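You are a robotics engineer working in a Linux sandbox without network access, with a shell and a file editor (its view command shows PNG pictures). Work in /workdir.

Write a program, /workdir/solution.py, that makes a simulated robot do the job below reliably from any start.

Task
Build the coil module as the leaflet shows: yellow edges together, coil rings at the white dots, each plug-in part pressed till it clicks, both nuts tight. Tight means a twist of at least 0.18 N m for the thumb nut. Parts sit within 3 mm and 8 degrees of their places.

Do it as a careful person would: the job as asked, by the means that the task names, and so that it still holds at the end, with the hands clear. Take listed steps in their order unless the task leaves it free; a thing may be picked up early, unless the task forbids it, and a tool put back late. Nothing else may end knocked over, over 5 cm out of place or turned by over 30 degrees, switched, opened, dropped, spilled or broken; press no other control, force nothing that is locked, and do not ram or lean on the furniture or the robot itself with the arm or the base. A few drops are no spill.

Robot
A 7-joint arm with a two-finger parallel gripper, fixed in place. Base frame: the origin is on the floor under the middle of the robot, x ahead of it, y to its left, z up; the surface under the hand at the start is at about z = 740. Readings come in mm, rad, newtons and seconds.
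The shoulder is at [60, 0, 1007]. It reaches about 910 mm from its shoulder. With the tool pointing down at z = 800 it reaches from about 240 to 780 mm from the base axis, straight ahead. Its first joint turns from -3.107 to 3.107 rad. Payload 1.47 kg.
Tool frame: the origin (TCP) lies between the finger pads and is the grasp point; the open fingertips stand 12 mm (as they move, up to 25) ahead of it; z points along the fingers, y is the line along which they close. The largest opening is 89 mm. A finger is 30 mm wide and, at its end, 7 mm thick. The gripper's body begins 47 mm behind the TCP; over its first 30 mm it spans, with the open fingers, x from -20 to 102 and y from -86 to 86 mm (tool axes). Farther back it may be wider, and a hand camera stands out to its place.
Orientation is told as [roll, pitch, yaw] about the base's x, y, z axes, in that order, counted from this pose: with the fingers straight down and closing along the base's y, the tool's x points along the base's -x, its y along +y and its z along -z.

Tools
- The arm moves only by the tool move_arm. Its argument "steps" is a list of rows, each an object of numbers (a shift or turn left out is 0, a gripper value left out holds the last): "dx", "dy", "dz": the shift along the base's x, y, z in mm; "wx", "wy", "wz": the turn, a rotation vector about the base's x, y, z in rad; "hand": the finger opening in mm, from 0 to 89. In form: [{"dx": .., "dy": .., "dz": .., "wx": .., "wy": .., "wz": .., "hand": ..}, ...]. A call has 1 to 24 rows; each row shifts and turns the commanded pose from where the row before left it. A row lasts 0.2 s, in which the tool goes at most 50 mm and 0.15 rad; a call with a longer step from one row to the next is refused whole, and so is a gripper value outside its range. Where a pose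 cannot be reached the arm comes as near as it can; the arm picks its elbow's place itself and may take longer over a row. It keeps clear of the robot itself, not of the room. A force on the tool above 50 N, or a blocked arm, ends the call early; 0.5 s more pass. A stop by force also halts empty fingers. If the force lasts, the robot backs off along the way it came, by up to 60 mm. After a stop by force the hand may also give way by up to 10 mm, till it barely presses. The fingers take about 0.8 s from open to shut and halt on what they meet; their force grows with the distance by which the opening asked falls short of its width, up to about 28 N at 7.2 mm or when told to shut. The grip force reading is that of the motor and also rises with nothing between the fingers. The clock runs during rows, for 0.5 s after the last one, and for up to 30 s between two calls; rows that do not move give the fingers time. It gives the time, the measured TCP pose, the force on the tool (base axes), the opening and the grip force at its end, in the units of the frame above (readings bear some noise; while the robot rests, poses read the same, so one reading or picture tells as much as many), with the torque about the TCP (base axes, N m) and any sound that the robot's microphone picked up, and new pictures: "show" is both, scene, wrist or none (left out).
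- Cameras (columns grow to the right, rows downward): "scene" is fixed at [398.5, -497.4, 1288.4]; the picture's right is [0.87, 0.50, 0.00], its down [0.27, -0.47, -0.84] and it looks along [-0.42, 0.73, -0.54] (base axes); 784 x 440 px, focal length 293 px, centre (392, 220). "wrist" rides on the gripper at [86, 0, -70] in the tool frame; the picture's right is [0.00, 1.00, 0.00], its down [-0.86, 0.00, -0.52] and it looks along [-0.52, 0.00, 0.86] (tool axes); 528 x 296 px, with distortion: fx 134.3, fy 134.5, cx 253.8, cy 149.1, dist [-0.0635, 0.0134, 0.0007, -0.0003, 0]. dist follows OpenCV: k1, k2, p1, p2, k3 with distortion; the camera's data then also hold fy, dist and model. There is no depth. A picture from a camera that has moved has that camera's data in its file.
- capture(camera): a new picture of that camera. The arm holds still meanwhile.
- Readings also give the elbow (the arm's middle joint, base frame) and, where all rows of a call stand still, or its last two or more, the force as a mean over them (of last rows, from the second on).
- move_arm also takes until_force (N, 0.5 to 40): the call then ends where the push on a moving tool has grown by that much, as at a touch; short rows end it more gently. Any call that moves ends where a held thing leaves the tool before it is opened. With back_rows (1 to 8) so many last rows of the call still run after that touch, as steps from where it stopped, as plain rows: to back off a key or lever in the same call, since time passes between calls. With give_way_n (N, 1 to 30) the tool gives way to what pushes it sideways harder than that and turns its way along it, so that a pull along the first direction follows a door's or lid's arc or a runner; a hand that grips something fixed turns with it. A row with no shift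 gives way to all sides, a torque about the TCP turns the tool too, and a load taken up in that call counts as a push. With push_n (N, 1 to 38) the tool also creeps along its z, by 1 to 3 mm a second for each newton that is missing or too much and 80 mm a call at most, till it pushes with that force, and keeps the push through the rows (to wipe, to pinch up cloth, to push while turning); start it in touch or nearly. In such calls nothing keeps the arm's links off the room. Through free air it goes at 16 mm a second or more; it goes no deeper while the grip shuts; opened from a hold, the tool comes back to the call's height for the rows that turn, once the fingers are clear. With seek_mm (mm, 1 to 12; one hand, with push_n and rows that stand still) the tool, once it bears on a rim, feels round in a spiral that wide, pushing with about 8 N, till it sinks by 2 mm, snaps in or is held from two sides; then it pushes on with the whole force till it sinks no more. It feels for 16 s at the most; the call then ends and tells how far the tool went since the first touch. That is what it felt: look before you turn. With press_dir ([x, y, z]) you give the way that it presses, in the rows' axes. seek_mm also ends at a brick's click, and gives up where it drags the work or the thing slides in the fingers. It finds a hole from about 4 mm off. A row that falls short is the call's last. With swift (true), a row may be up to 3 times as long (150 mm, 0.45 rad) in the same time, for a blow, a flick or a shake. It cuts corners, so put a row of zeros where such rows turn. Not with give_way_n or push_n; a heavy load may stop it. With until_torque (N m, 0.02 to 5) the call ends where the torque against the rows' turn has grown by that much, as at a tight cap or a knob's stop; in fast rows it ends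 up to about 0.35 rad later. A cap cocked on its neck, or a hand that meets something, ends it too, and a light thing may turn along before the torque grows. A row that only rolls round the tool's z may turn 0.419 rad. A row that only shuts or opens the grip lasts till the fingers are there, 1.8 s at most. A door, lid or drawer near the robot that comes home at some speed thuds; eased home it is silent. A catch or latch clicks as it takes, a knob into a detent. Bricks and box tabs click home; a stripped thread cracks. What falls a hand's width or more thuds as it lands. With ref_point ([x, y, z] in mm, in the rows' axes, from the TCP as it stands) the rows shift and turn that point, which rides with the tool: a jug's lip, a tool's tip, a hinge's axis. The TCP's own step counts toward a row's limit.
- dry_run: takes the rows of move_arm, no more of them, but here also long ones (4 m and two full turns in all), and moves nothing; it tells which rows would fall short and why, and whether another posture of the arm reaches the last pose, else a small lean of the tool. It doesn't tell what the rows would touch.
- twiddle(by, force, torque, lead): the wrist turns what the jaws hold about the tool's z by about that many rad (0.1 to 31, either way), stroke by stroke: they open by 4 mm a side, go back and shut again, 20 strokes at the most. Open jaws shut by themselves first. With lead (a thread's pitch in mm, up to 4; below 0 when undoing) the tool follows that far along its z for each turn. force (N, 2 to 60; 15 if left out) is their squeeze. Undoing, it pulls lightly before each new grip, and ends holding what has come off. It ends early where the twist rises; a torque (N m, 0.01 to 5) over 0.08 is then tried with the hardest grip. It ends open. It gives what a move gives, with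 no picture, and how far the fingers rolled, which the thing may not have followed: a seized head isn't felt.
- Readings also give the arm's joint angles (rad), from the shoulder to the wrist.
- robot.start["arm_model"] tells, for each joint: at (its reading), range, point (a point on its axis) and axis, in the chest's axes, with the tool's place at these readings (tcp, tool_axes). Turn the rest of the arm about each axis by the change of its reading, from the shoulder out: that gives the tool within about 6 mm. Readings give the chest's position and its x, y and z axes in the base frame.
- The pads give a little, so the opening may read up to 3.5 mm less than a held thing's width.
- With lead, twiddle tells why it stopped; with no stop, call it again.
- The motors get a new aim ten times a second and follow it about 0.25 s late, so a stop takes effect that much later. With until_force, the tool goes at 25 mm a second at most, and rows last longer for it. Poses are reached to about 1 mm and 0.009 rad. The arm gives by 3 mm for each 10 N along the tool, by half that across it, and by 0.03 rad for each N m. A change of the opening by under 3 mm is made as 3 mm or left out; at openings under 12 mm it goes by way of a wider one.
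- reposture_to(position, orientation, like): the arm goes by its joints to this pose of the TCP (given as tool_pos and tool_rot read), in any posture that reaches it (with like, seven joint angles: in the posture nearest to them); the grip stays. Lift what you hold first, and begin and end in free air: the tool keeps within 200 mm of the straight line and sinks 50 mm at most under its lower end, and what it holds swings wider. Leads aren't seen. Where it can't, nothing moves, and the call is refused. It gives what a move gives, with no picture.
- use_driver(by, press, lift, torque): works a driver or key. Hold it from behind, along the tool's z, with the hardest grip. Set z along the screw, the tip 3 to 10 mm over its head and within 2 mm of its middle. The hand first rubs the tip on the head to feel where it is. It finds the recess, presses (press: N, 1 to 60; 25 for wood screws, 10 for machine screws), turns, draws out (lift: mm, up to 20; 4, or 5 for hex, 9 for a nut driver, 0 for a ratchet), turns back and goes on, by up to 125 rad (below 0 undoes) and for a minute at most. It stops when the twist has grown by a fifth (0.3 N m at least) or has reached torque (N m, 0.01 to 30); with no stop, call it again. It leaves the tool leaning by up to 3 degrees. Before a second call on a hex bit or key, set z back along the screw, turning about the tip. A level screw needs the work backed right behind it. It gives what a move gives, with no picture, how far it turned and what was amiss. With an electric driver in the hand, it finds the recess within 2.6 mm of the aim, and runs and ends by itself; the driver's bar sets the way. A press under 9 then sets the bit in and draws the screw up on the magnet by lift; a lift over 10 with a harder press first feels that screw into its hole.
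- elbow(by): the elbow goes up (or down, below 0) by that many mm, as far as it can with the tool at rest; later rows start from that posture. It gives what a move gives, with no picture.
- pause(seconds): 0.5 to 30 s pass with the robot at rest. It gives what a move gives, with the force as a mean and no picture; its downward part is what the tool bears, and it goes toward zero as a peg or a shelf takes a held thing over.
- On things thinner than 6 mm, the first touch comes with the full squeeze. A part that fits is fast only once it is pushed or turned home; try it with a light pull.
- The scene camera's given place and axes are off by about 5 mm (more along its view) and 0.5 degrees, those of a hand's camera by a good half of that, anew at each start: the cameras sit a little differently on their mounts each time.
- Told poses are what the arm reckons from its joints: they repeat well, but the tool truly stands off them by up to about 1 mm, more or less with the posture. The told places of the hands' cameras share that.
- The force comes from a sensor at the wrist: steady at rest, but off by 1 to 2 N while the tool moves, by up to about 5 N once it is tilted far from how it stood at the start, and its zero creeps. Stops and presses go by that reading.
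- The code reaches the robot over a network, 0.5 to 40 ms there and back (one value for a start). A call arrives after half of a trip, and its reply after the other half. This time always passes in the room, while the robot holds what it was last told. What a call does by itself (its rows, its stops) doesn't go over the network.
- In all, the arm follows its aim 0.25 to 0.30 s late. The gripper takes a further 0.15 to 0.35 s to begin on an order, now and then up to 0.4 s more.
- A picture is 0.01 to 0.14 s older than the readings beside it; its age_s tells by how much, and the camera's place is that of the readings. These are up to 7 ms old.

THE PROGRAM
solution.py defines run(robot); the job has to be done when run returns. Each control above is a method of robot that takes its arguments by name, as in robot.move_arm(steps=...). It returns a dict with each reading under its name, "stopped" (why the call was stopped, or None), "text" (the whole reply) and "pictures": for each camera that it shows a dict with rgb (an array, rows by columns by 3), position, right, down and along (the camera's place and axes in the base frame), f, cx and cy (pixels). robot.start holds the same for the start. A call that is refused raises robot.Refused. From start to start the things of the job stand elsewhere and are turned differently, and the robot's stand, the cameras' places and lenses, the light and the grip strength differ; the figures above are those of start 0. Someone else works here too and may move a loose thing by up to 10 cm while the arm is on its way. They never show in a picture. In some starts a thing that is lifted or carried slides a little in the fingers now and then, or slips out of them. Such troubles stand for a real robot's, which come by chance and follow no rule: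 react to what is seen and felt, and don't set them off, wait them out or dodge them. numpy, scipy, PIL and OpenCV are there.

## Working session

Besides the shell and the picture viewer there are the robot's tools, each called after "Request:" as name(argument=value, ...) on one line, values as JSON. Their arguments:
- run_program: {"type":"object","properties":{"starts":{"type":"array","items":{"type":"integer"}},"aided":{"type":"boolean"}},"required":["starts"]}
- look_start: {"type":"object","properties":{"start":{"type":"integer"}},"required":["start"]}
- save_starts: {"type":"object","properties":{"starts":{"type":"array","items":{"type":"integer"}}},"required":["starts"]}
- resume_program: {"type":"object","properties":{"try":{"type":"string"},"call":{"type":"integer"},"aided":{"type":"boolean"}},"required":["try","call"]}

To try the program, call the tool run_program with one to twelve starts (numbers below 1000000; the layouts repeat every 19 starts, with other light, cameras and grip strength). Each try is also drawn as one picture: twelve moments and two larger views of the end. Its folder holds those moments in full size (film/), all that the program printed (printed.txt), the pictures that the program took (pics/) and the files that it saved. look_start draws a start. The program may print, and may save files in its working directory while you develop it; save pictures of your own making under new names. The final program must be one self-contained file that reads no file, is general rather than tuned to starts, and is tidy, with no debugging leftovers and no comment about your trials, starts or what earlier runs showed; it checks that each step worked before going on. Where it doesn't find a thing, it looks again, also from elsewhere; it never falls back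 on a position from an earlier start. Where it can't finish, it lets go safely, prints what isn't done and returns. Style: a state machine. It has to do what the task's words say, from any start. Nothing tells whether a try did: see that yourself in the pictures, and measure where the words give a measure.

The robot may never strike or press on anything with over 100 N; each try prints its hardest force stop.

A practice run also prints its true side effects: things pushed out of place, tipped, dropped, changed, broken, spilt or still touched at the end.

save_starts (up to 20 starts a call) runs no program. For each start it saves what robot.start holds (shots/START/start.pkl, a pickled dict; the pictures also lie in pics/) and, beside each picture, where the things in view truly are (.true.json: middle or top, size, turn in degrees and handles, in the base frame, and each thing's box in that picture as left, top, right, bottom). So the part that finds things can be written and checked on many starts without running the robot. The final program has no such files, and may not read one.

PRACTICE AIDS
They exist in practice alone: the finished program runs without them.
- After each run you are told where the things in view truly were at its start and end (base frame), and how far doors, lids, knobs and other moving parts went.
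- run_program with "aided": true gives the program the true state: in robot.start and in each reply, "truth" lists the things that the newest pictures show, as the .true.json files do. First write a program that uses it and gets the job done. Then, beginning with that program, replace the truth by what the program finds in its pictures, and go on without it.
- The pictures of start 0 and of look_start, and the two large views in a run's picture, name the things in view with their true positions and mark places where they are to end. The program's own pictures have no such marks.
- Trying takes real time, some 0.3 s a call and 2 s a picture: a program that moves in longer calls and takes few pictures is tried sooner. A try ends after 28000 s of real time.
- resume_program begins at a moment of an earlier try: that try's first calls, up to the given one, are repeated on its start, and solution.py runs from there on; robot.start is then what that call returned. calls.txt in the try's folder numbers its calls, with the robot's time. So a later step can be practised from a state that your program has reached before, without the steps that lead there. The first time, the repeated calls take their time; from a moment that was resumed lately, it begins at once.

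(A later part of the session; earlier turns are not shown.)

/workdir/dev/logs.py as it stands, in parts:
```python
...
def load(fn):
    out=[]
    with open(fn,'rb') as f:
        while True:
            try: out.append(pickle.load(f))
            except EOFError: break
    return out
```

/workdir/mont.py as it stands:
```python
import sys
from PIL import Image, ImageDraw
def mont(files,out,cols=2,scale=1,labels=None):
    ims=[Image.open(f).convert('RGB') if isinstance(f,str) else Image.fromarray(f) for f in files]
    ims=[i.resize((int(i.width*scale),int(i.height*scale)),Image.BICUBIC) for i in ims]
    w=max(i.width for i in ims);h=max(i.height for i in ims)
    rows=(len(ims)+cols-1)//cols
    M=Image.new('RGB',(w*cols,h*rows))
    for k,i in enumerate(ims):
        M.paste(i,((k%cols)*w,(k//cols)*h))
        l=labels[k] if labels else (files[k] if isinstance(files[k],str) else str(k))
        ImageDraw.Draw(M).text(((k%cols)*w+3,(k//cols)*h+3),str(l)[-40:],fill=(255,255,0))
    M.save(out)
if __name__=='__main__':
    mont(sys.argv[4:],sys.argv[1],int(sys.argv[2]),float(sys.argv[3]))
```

View /workdir/v/m0.png

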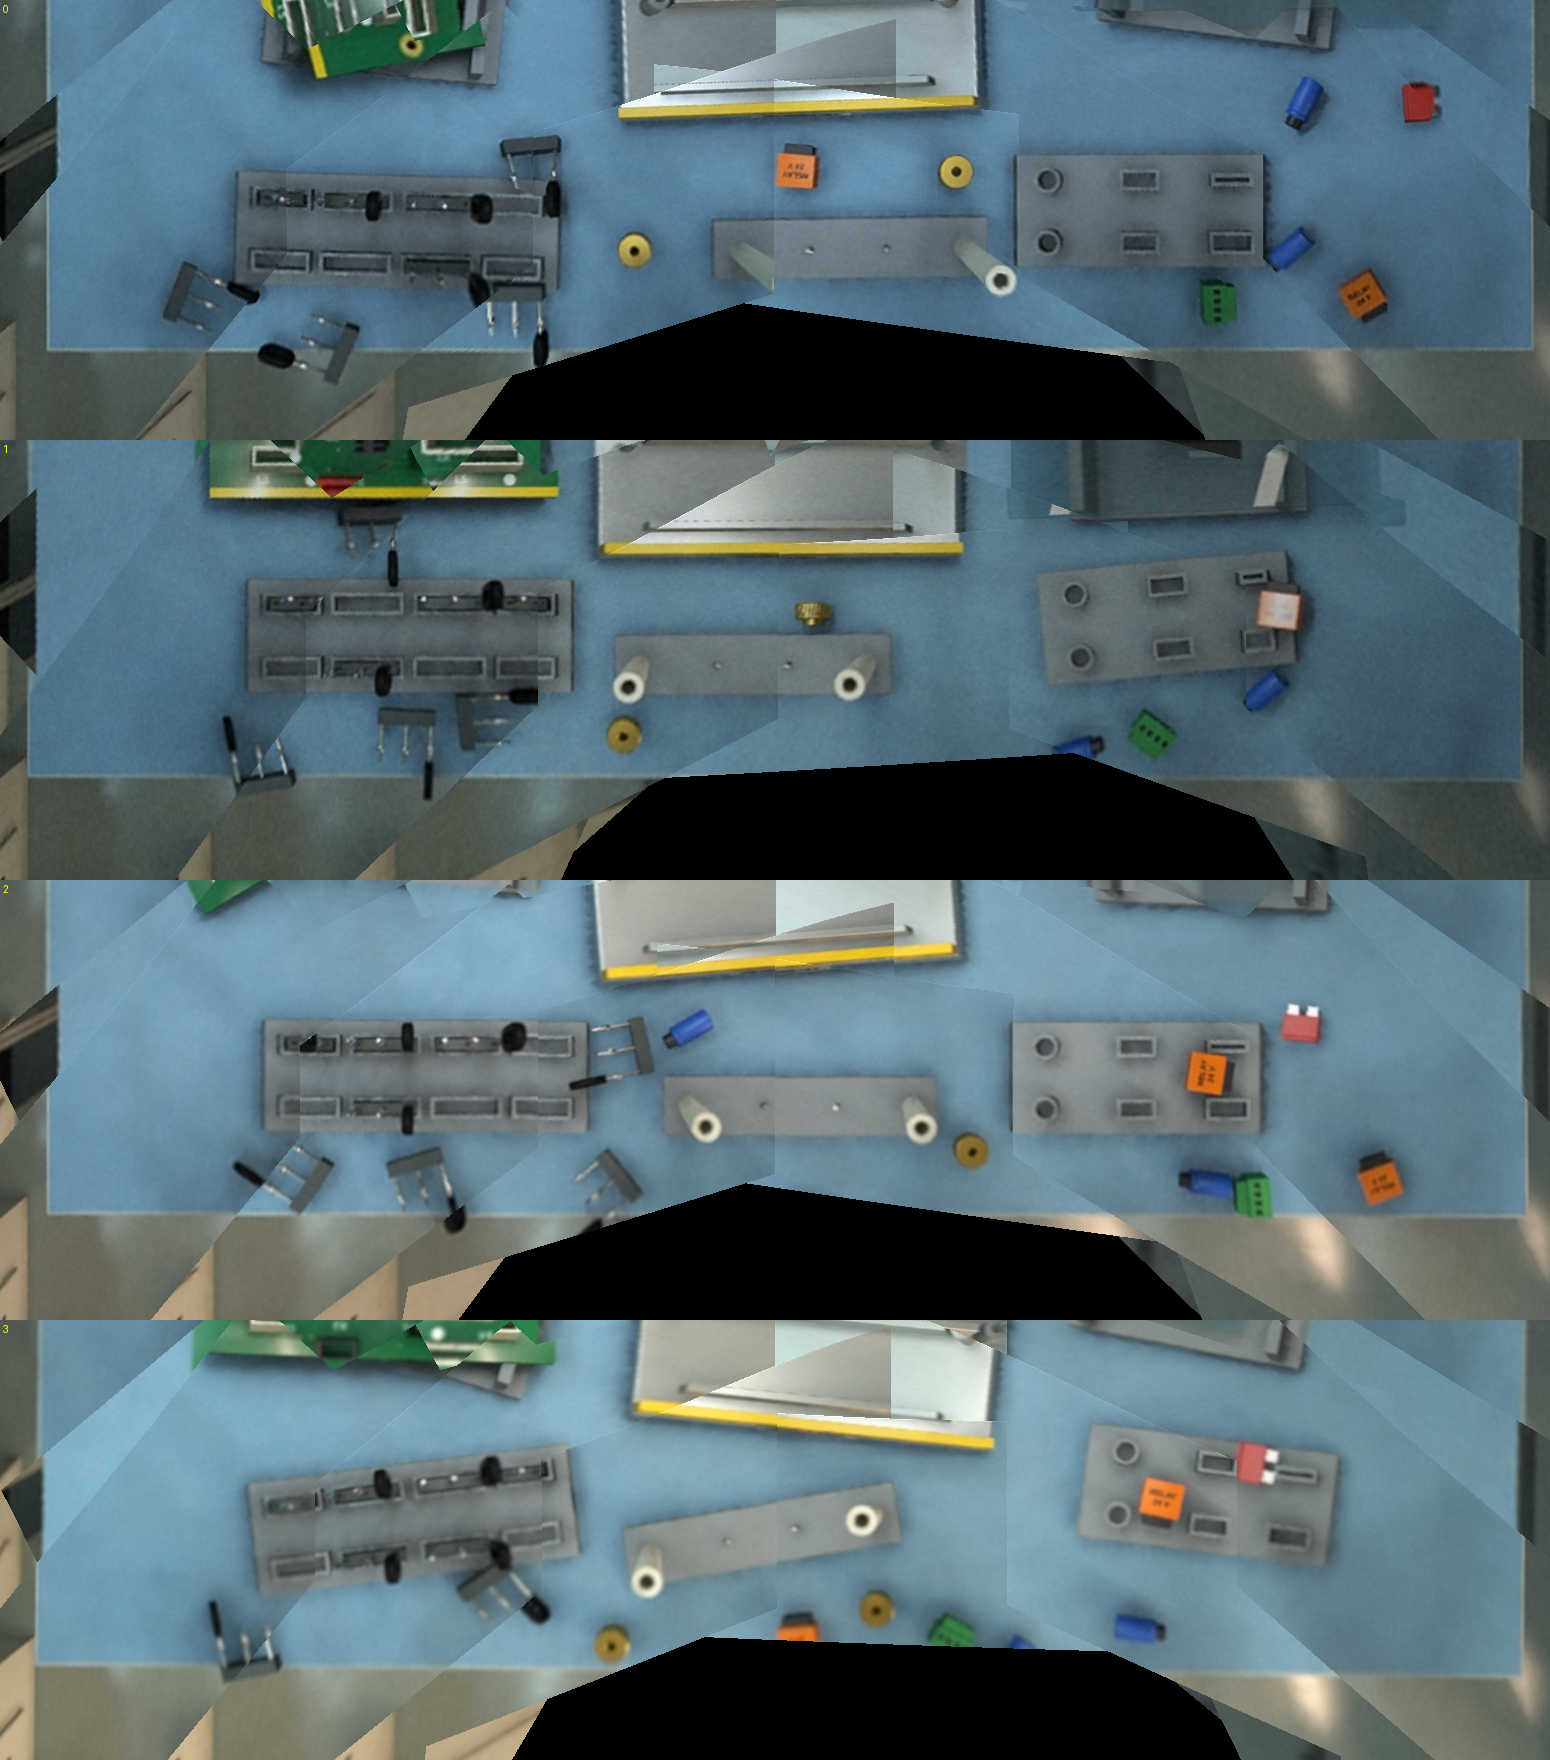

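View /workdir/v/m1.png

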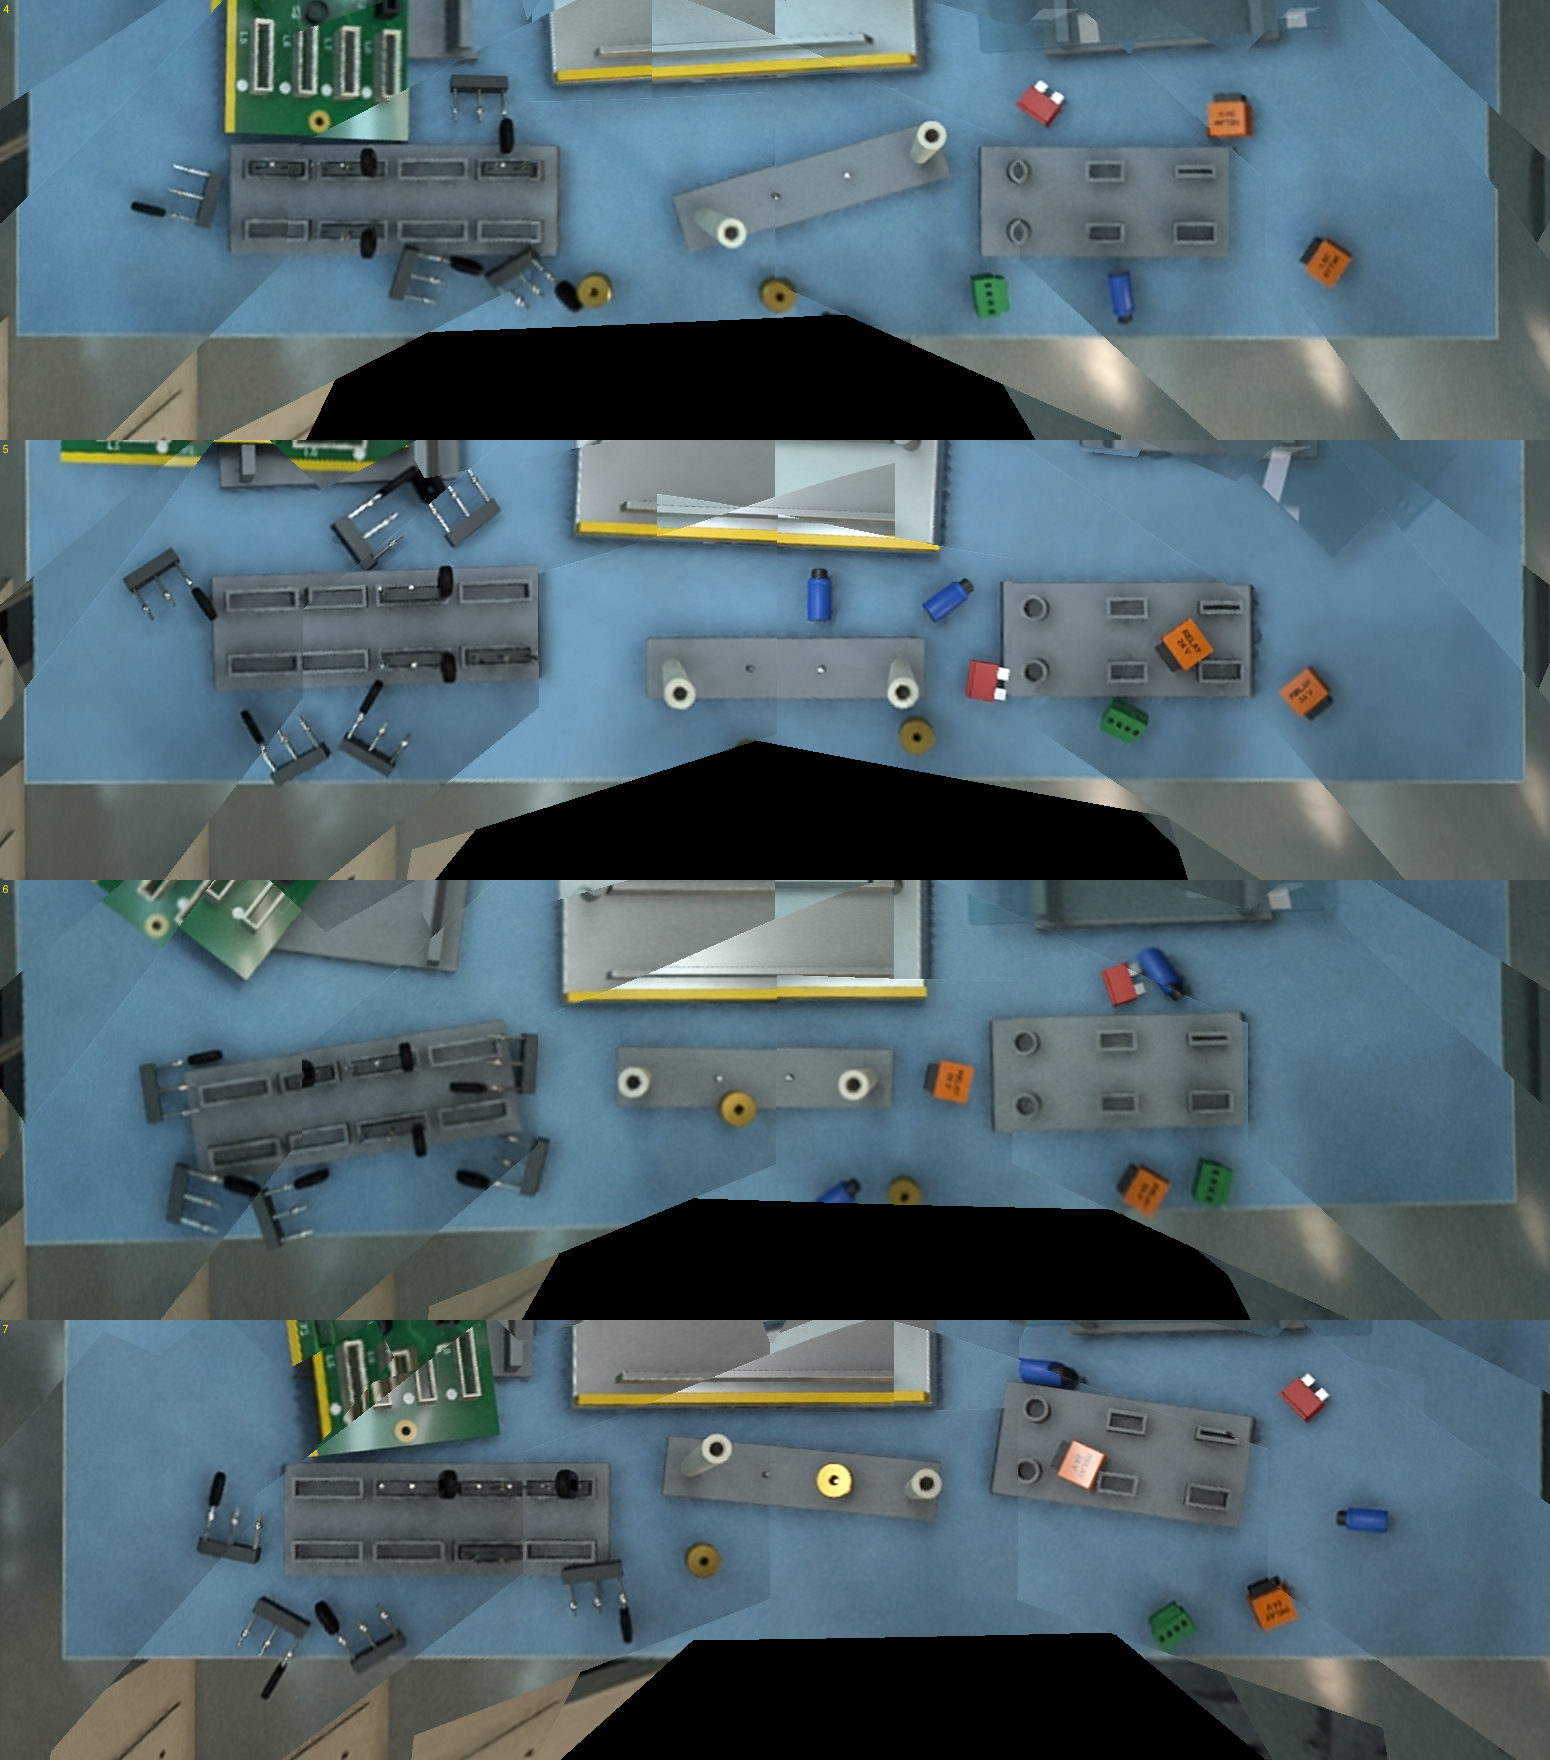

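View /workdir/v/m2.png

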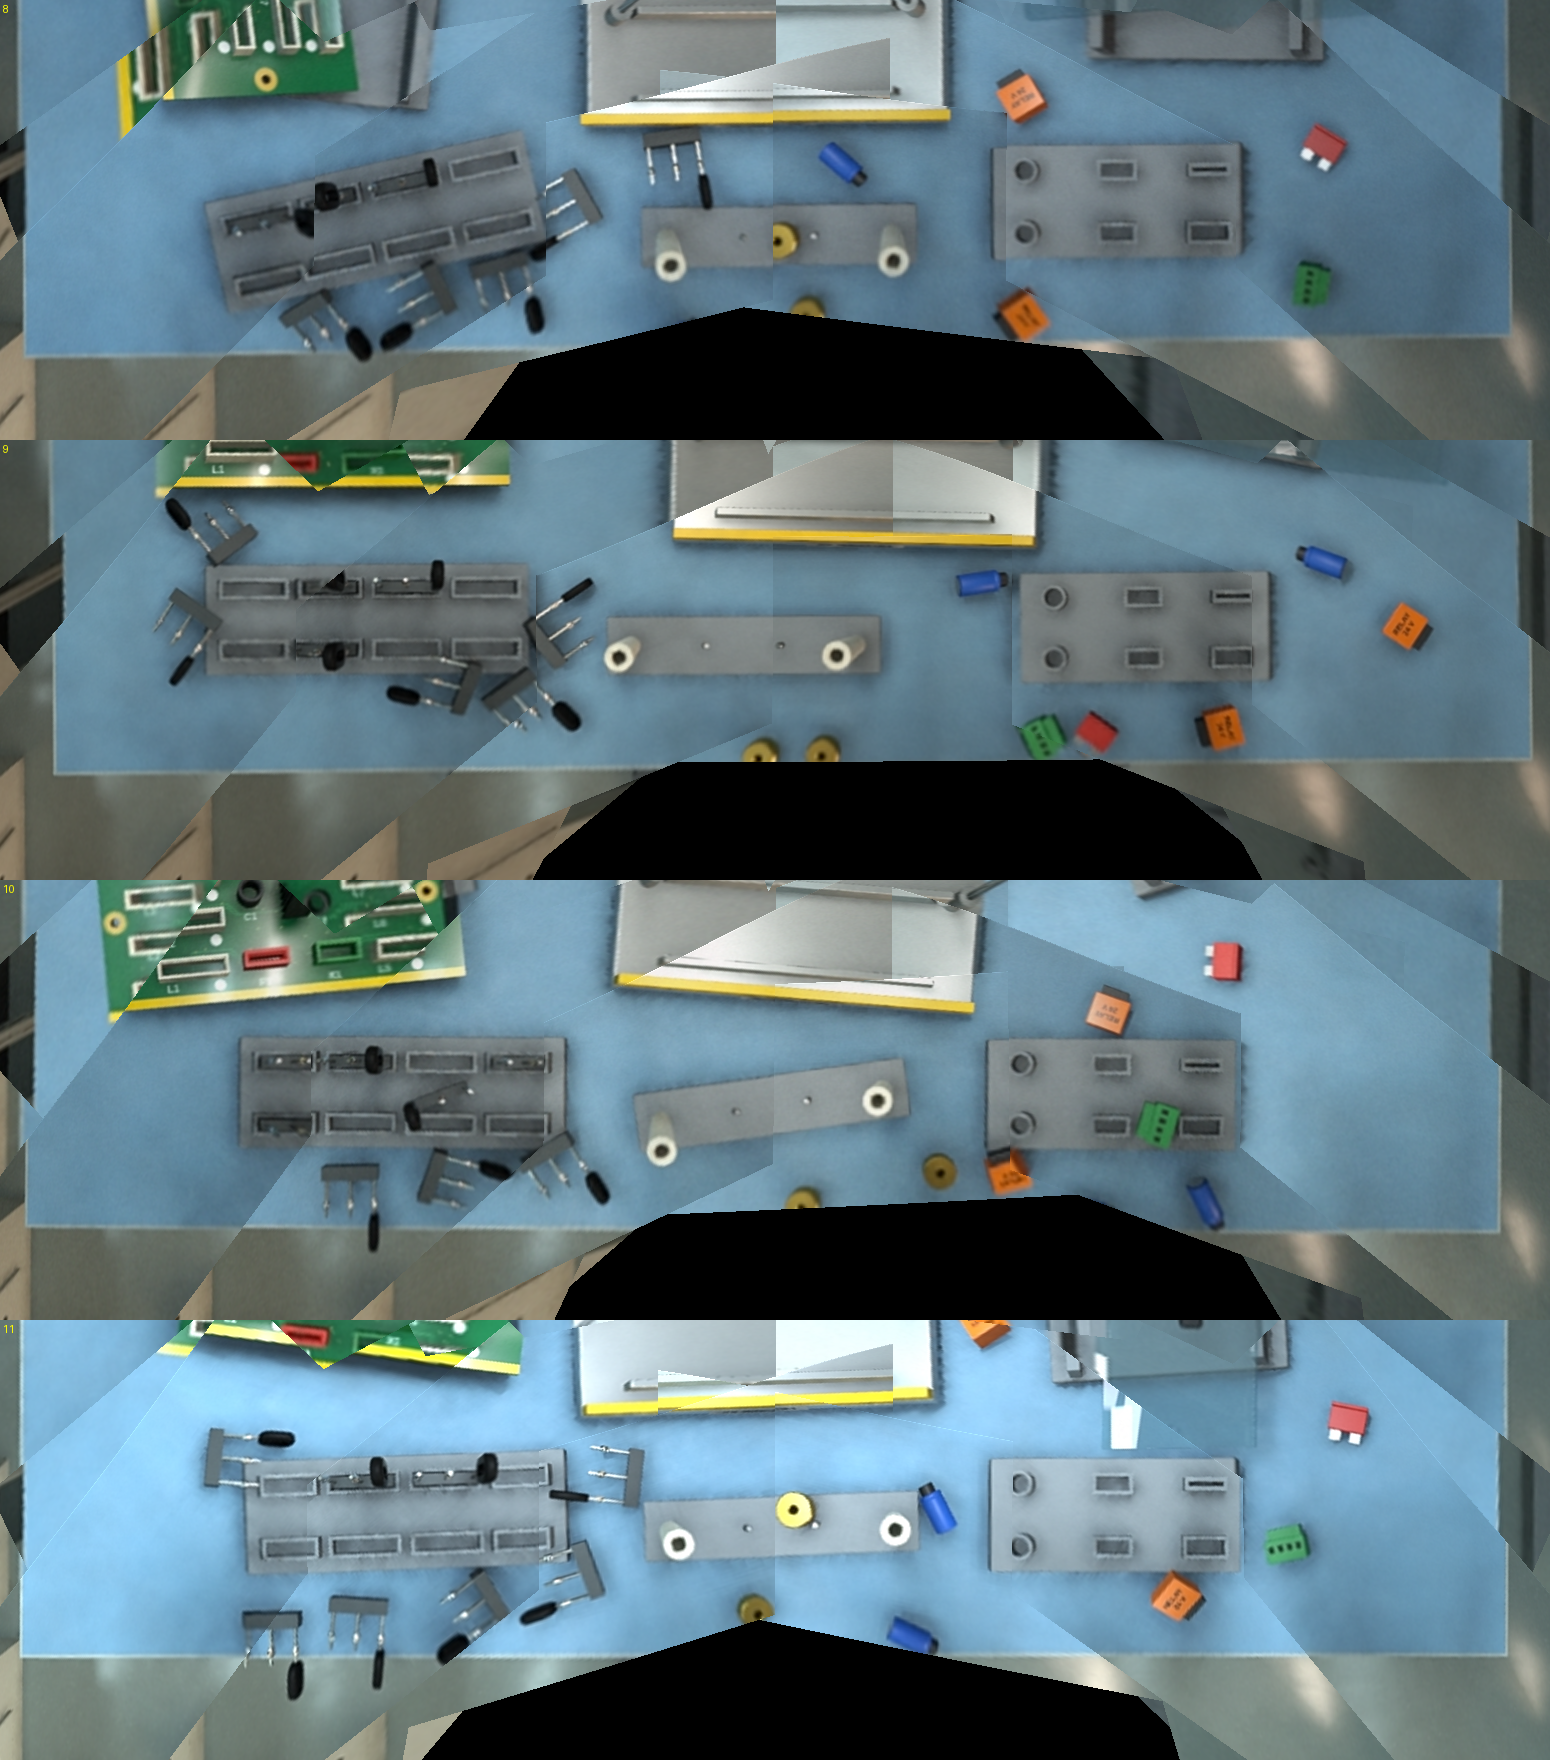

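View /workdir/v/m3.png

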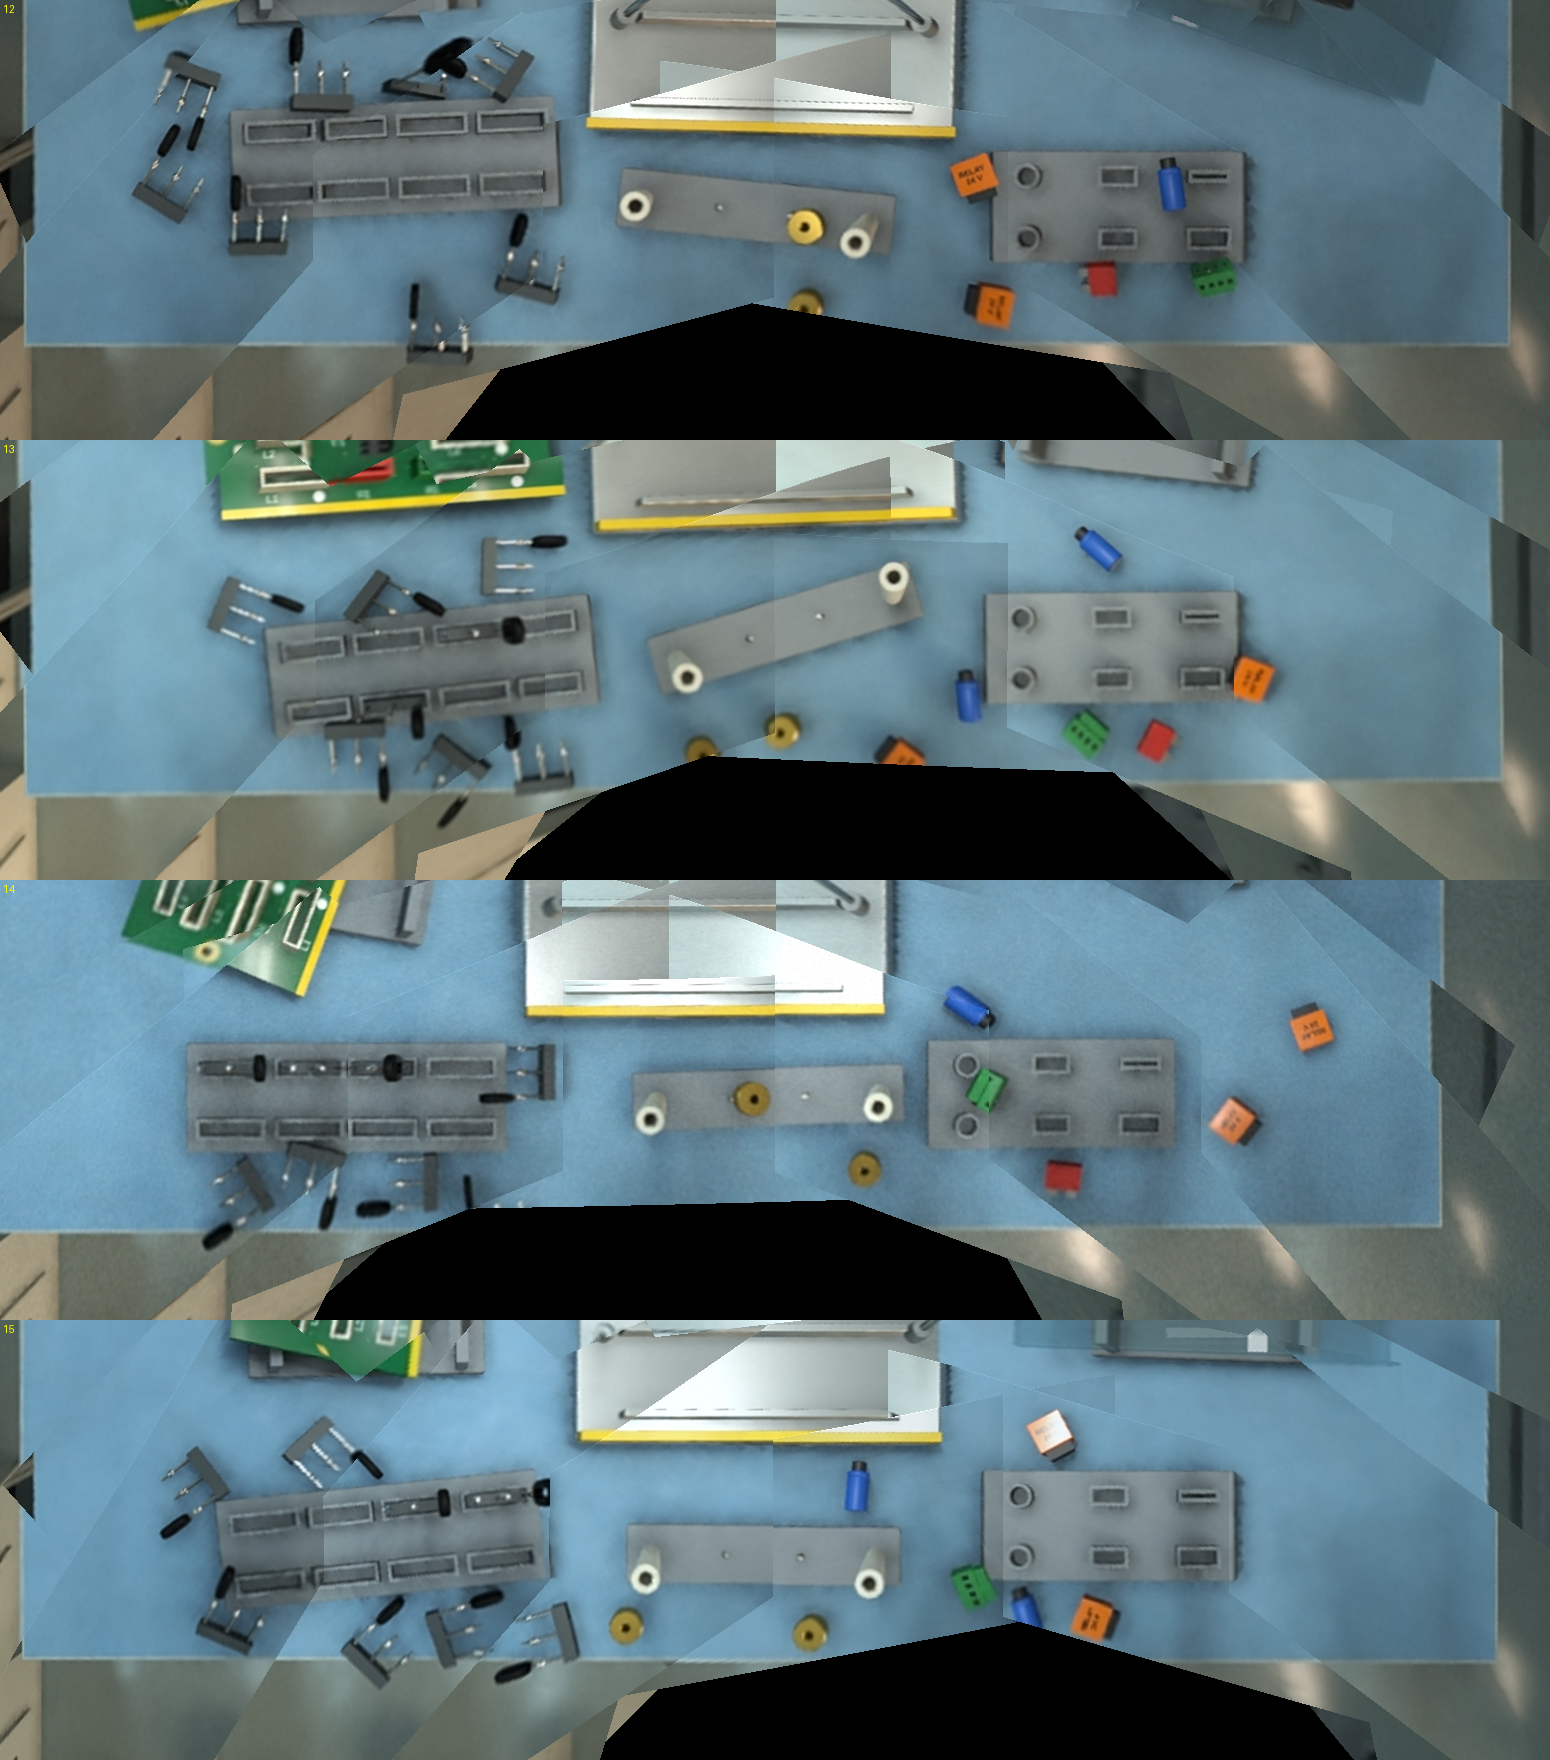

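View /workdir/v/m4.png

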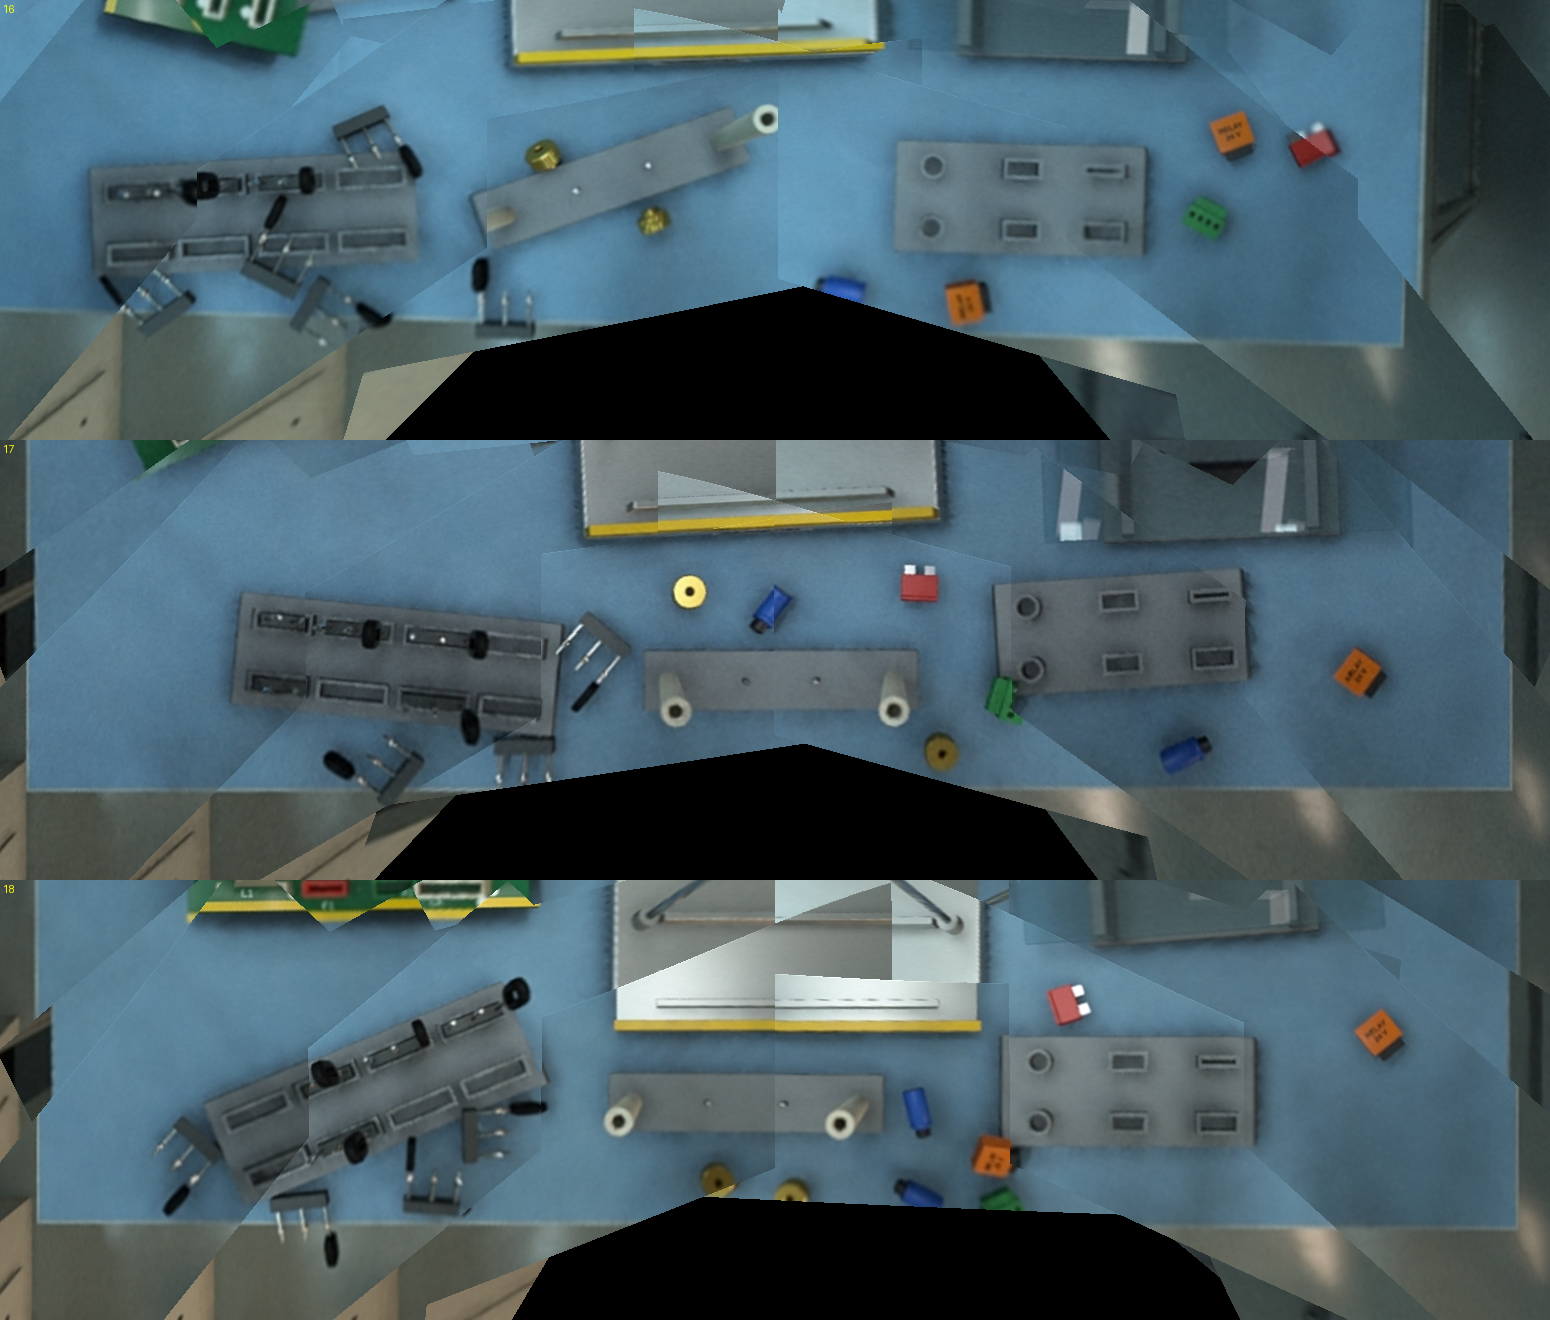

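```bash
cd /workdir && python - <<'EOF'
import pickle,sys,json,numpy as np,cv2
sys.path.insert(0,'dev')
from cam import *
from mont import mont
S=pickle.load(open('runs/005_start0/shots.pkl','rb'))
print([ (i,s['name']) for i,s in enumerate(S)])
t=json.load(open('shots/0/pics/000_scene.true.json')) if False else None
import glob
print(glob.glob('shots/0/**',recursive=True))
f=[g for g in glob.glob('shots/0/**/*true.json',recursive=True)]
for g in f:
    d=json.load(open(g))
    print(g,str(d)[:900])
mont([S[i]['rgb'] for i in (2,3,7,8,9,10)],'v/a.png',2,1.5)
EOF
```

```text
[(0, 'board'), (1, 'board'), (2, 'board'), (3, 'board'), (4, 'coilrack'), (5, 'coilrack'), (6, 'coilrack'), (7, 'coilA'), (8, 'coilA'), (9, 'coilB'), (10, 'coilB'), (11, 'coilB'), (12, 'nut'), (13, 'nut'), (14, 'relay'), (15, 'relay'), (16, 'sleeve'), (17, 'sleeve'), (18, 'chassis'), (19, 'chassis'), (20, 'chassis'), (21, 'tray'), (22, 'tray'), (23, 'tray'), (24, 'cap'), (25, 'cap'), (26, 'fuse'), (27, 'fuse'), (28, 'cover'), (29, 'cover'), (30, 'cover')]
['shots/0/', 'shots/0/start.pkl', 'shots/0/pics', 'shots/0/pics/000_wrist.true.json', 'shots/0/pics/000_scene.png', 'shots/0/pics/000_wrist.json', 'shots/0/pics/000_scene.json', 'shots/0/pics/000_scene.true.json', 'shots/0/pics/000_wrist.png']
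shots/0/pics/000_wrist.true.json {'time_s': 0.0, 'things': [{'name': 'module chassis', 'centre': [455.0, 424.0, 796.0], 'size': [290.0, 174.0, 113.0], 'yaw': -43.0, 'tilt': 0, 'foot_top_z': [740.0, 853.0], 'box': [205, 118, 290, 200]}, {'name': 'circuit board', 'centre': [259.0, 731.0, 773.0], 'size': [270.0, 150.0, 34.0], 'yaw': -123.0, 'tilt': 6, 'foot_top_z': [740.0, 807.0], 'box': [295, 54, 389, 145]}, {'name': 'spacer sleeve', 'centre': [283.0, 321.0, 788.0], 'size': [15.0, 14.0, 76.0], 'yaw': -44.0, 'tilt': 0, 'foot_top_z': [750.0, 826.0], 'box': [201, 115, 213, 128]}, {'name': 'spacer sleeve', 'centre': [412.0, 196.0, 788.0], 'size': [15.0, 14.0, 76.0], 'yaw': -44.0, 'tilt': 0, 'foot_top_z': [750.0, 826.0], 'box': [171, 150, 186, 167]}, {'name': 'guard cover', 'centre': [758.0, 196.0, 772.0], 'size': [274.0, 130.0, 26.0], 'yaw': 135.0, 'tilt': 0, 'foot_top_z': [759.0, 785.0], 'box': [195, 192, 228, 228]}, {'name'
shots/0/pics/000_scene.true.json {'time_s': 0.0, 'things': [{'name': 'module chassis', 'centre': [455.0, 424.0, 796.0], 'size': [290.0, 174.0, 113.0], 'yaw': -43.0, 'tilt': 0, 'foot_top_z': [740.0, 853.0], 'box': [499, 184, 609, 265]}, {'name': 'circuit board', 'centre': [259.0, 731.0, 773.0], 'size': [270.0, 150.0, 34.0], 'yaw': -123.0, 'tilt': 6, 'foot_top_z': [740.0, 807.0], 'box': [471, 168, 541, 192]}, {'name': 'spacer sleeve', 'centre': [283.0, 321.0, 788.0], 'size': [15.0, 14.0, 76.0], 'yaw': -44.0, 'tilt': 0, 'foot_top_z': [750.0, 826.0], 'box': [484, 208, 494, 231]}, {'name': 'spacer sleeve', 'centre': [412.0, 196.0, 788.0], 'size': [15.0, 14.0, 76.0], 'yaw': -44.0, 'tilt': 0, 'foot_top_z': [750.0, 826.0], 'box': [520, 243, 533, 268]}, {'name': 'guard cover', 'centre': [758.0, 196.0, 772.0], 'size': [274.0, 130.0, 26.0], 'yaw': 135.0, 'tilt': 0,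 'foot_top_z': [759.0, 785.0], 'box': [611, 269, 784, 385]}, {'name
```

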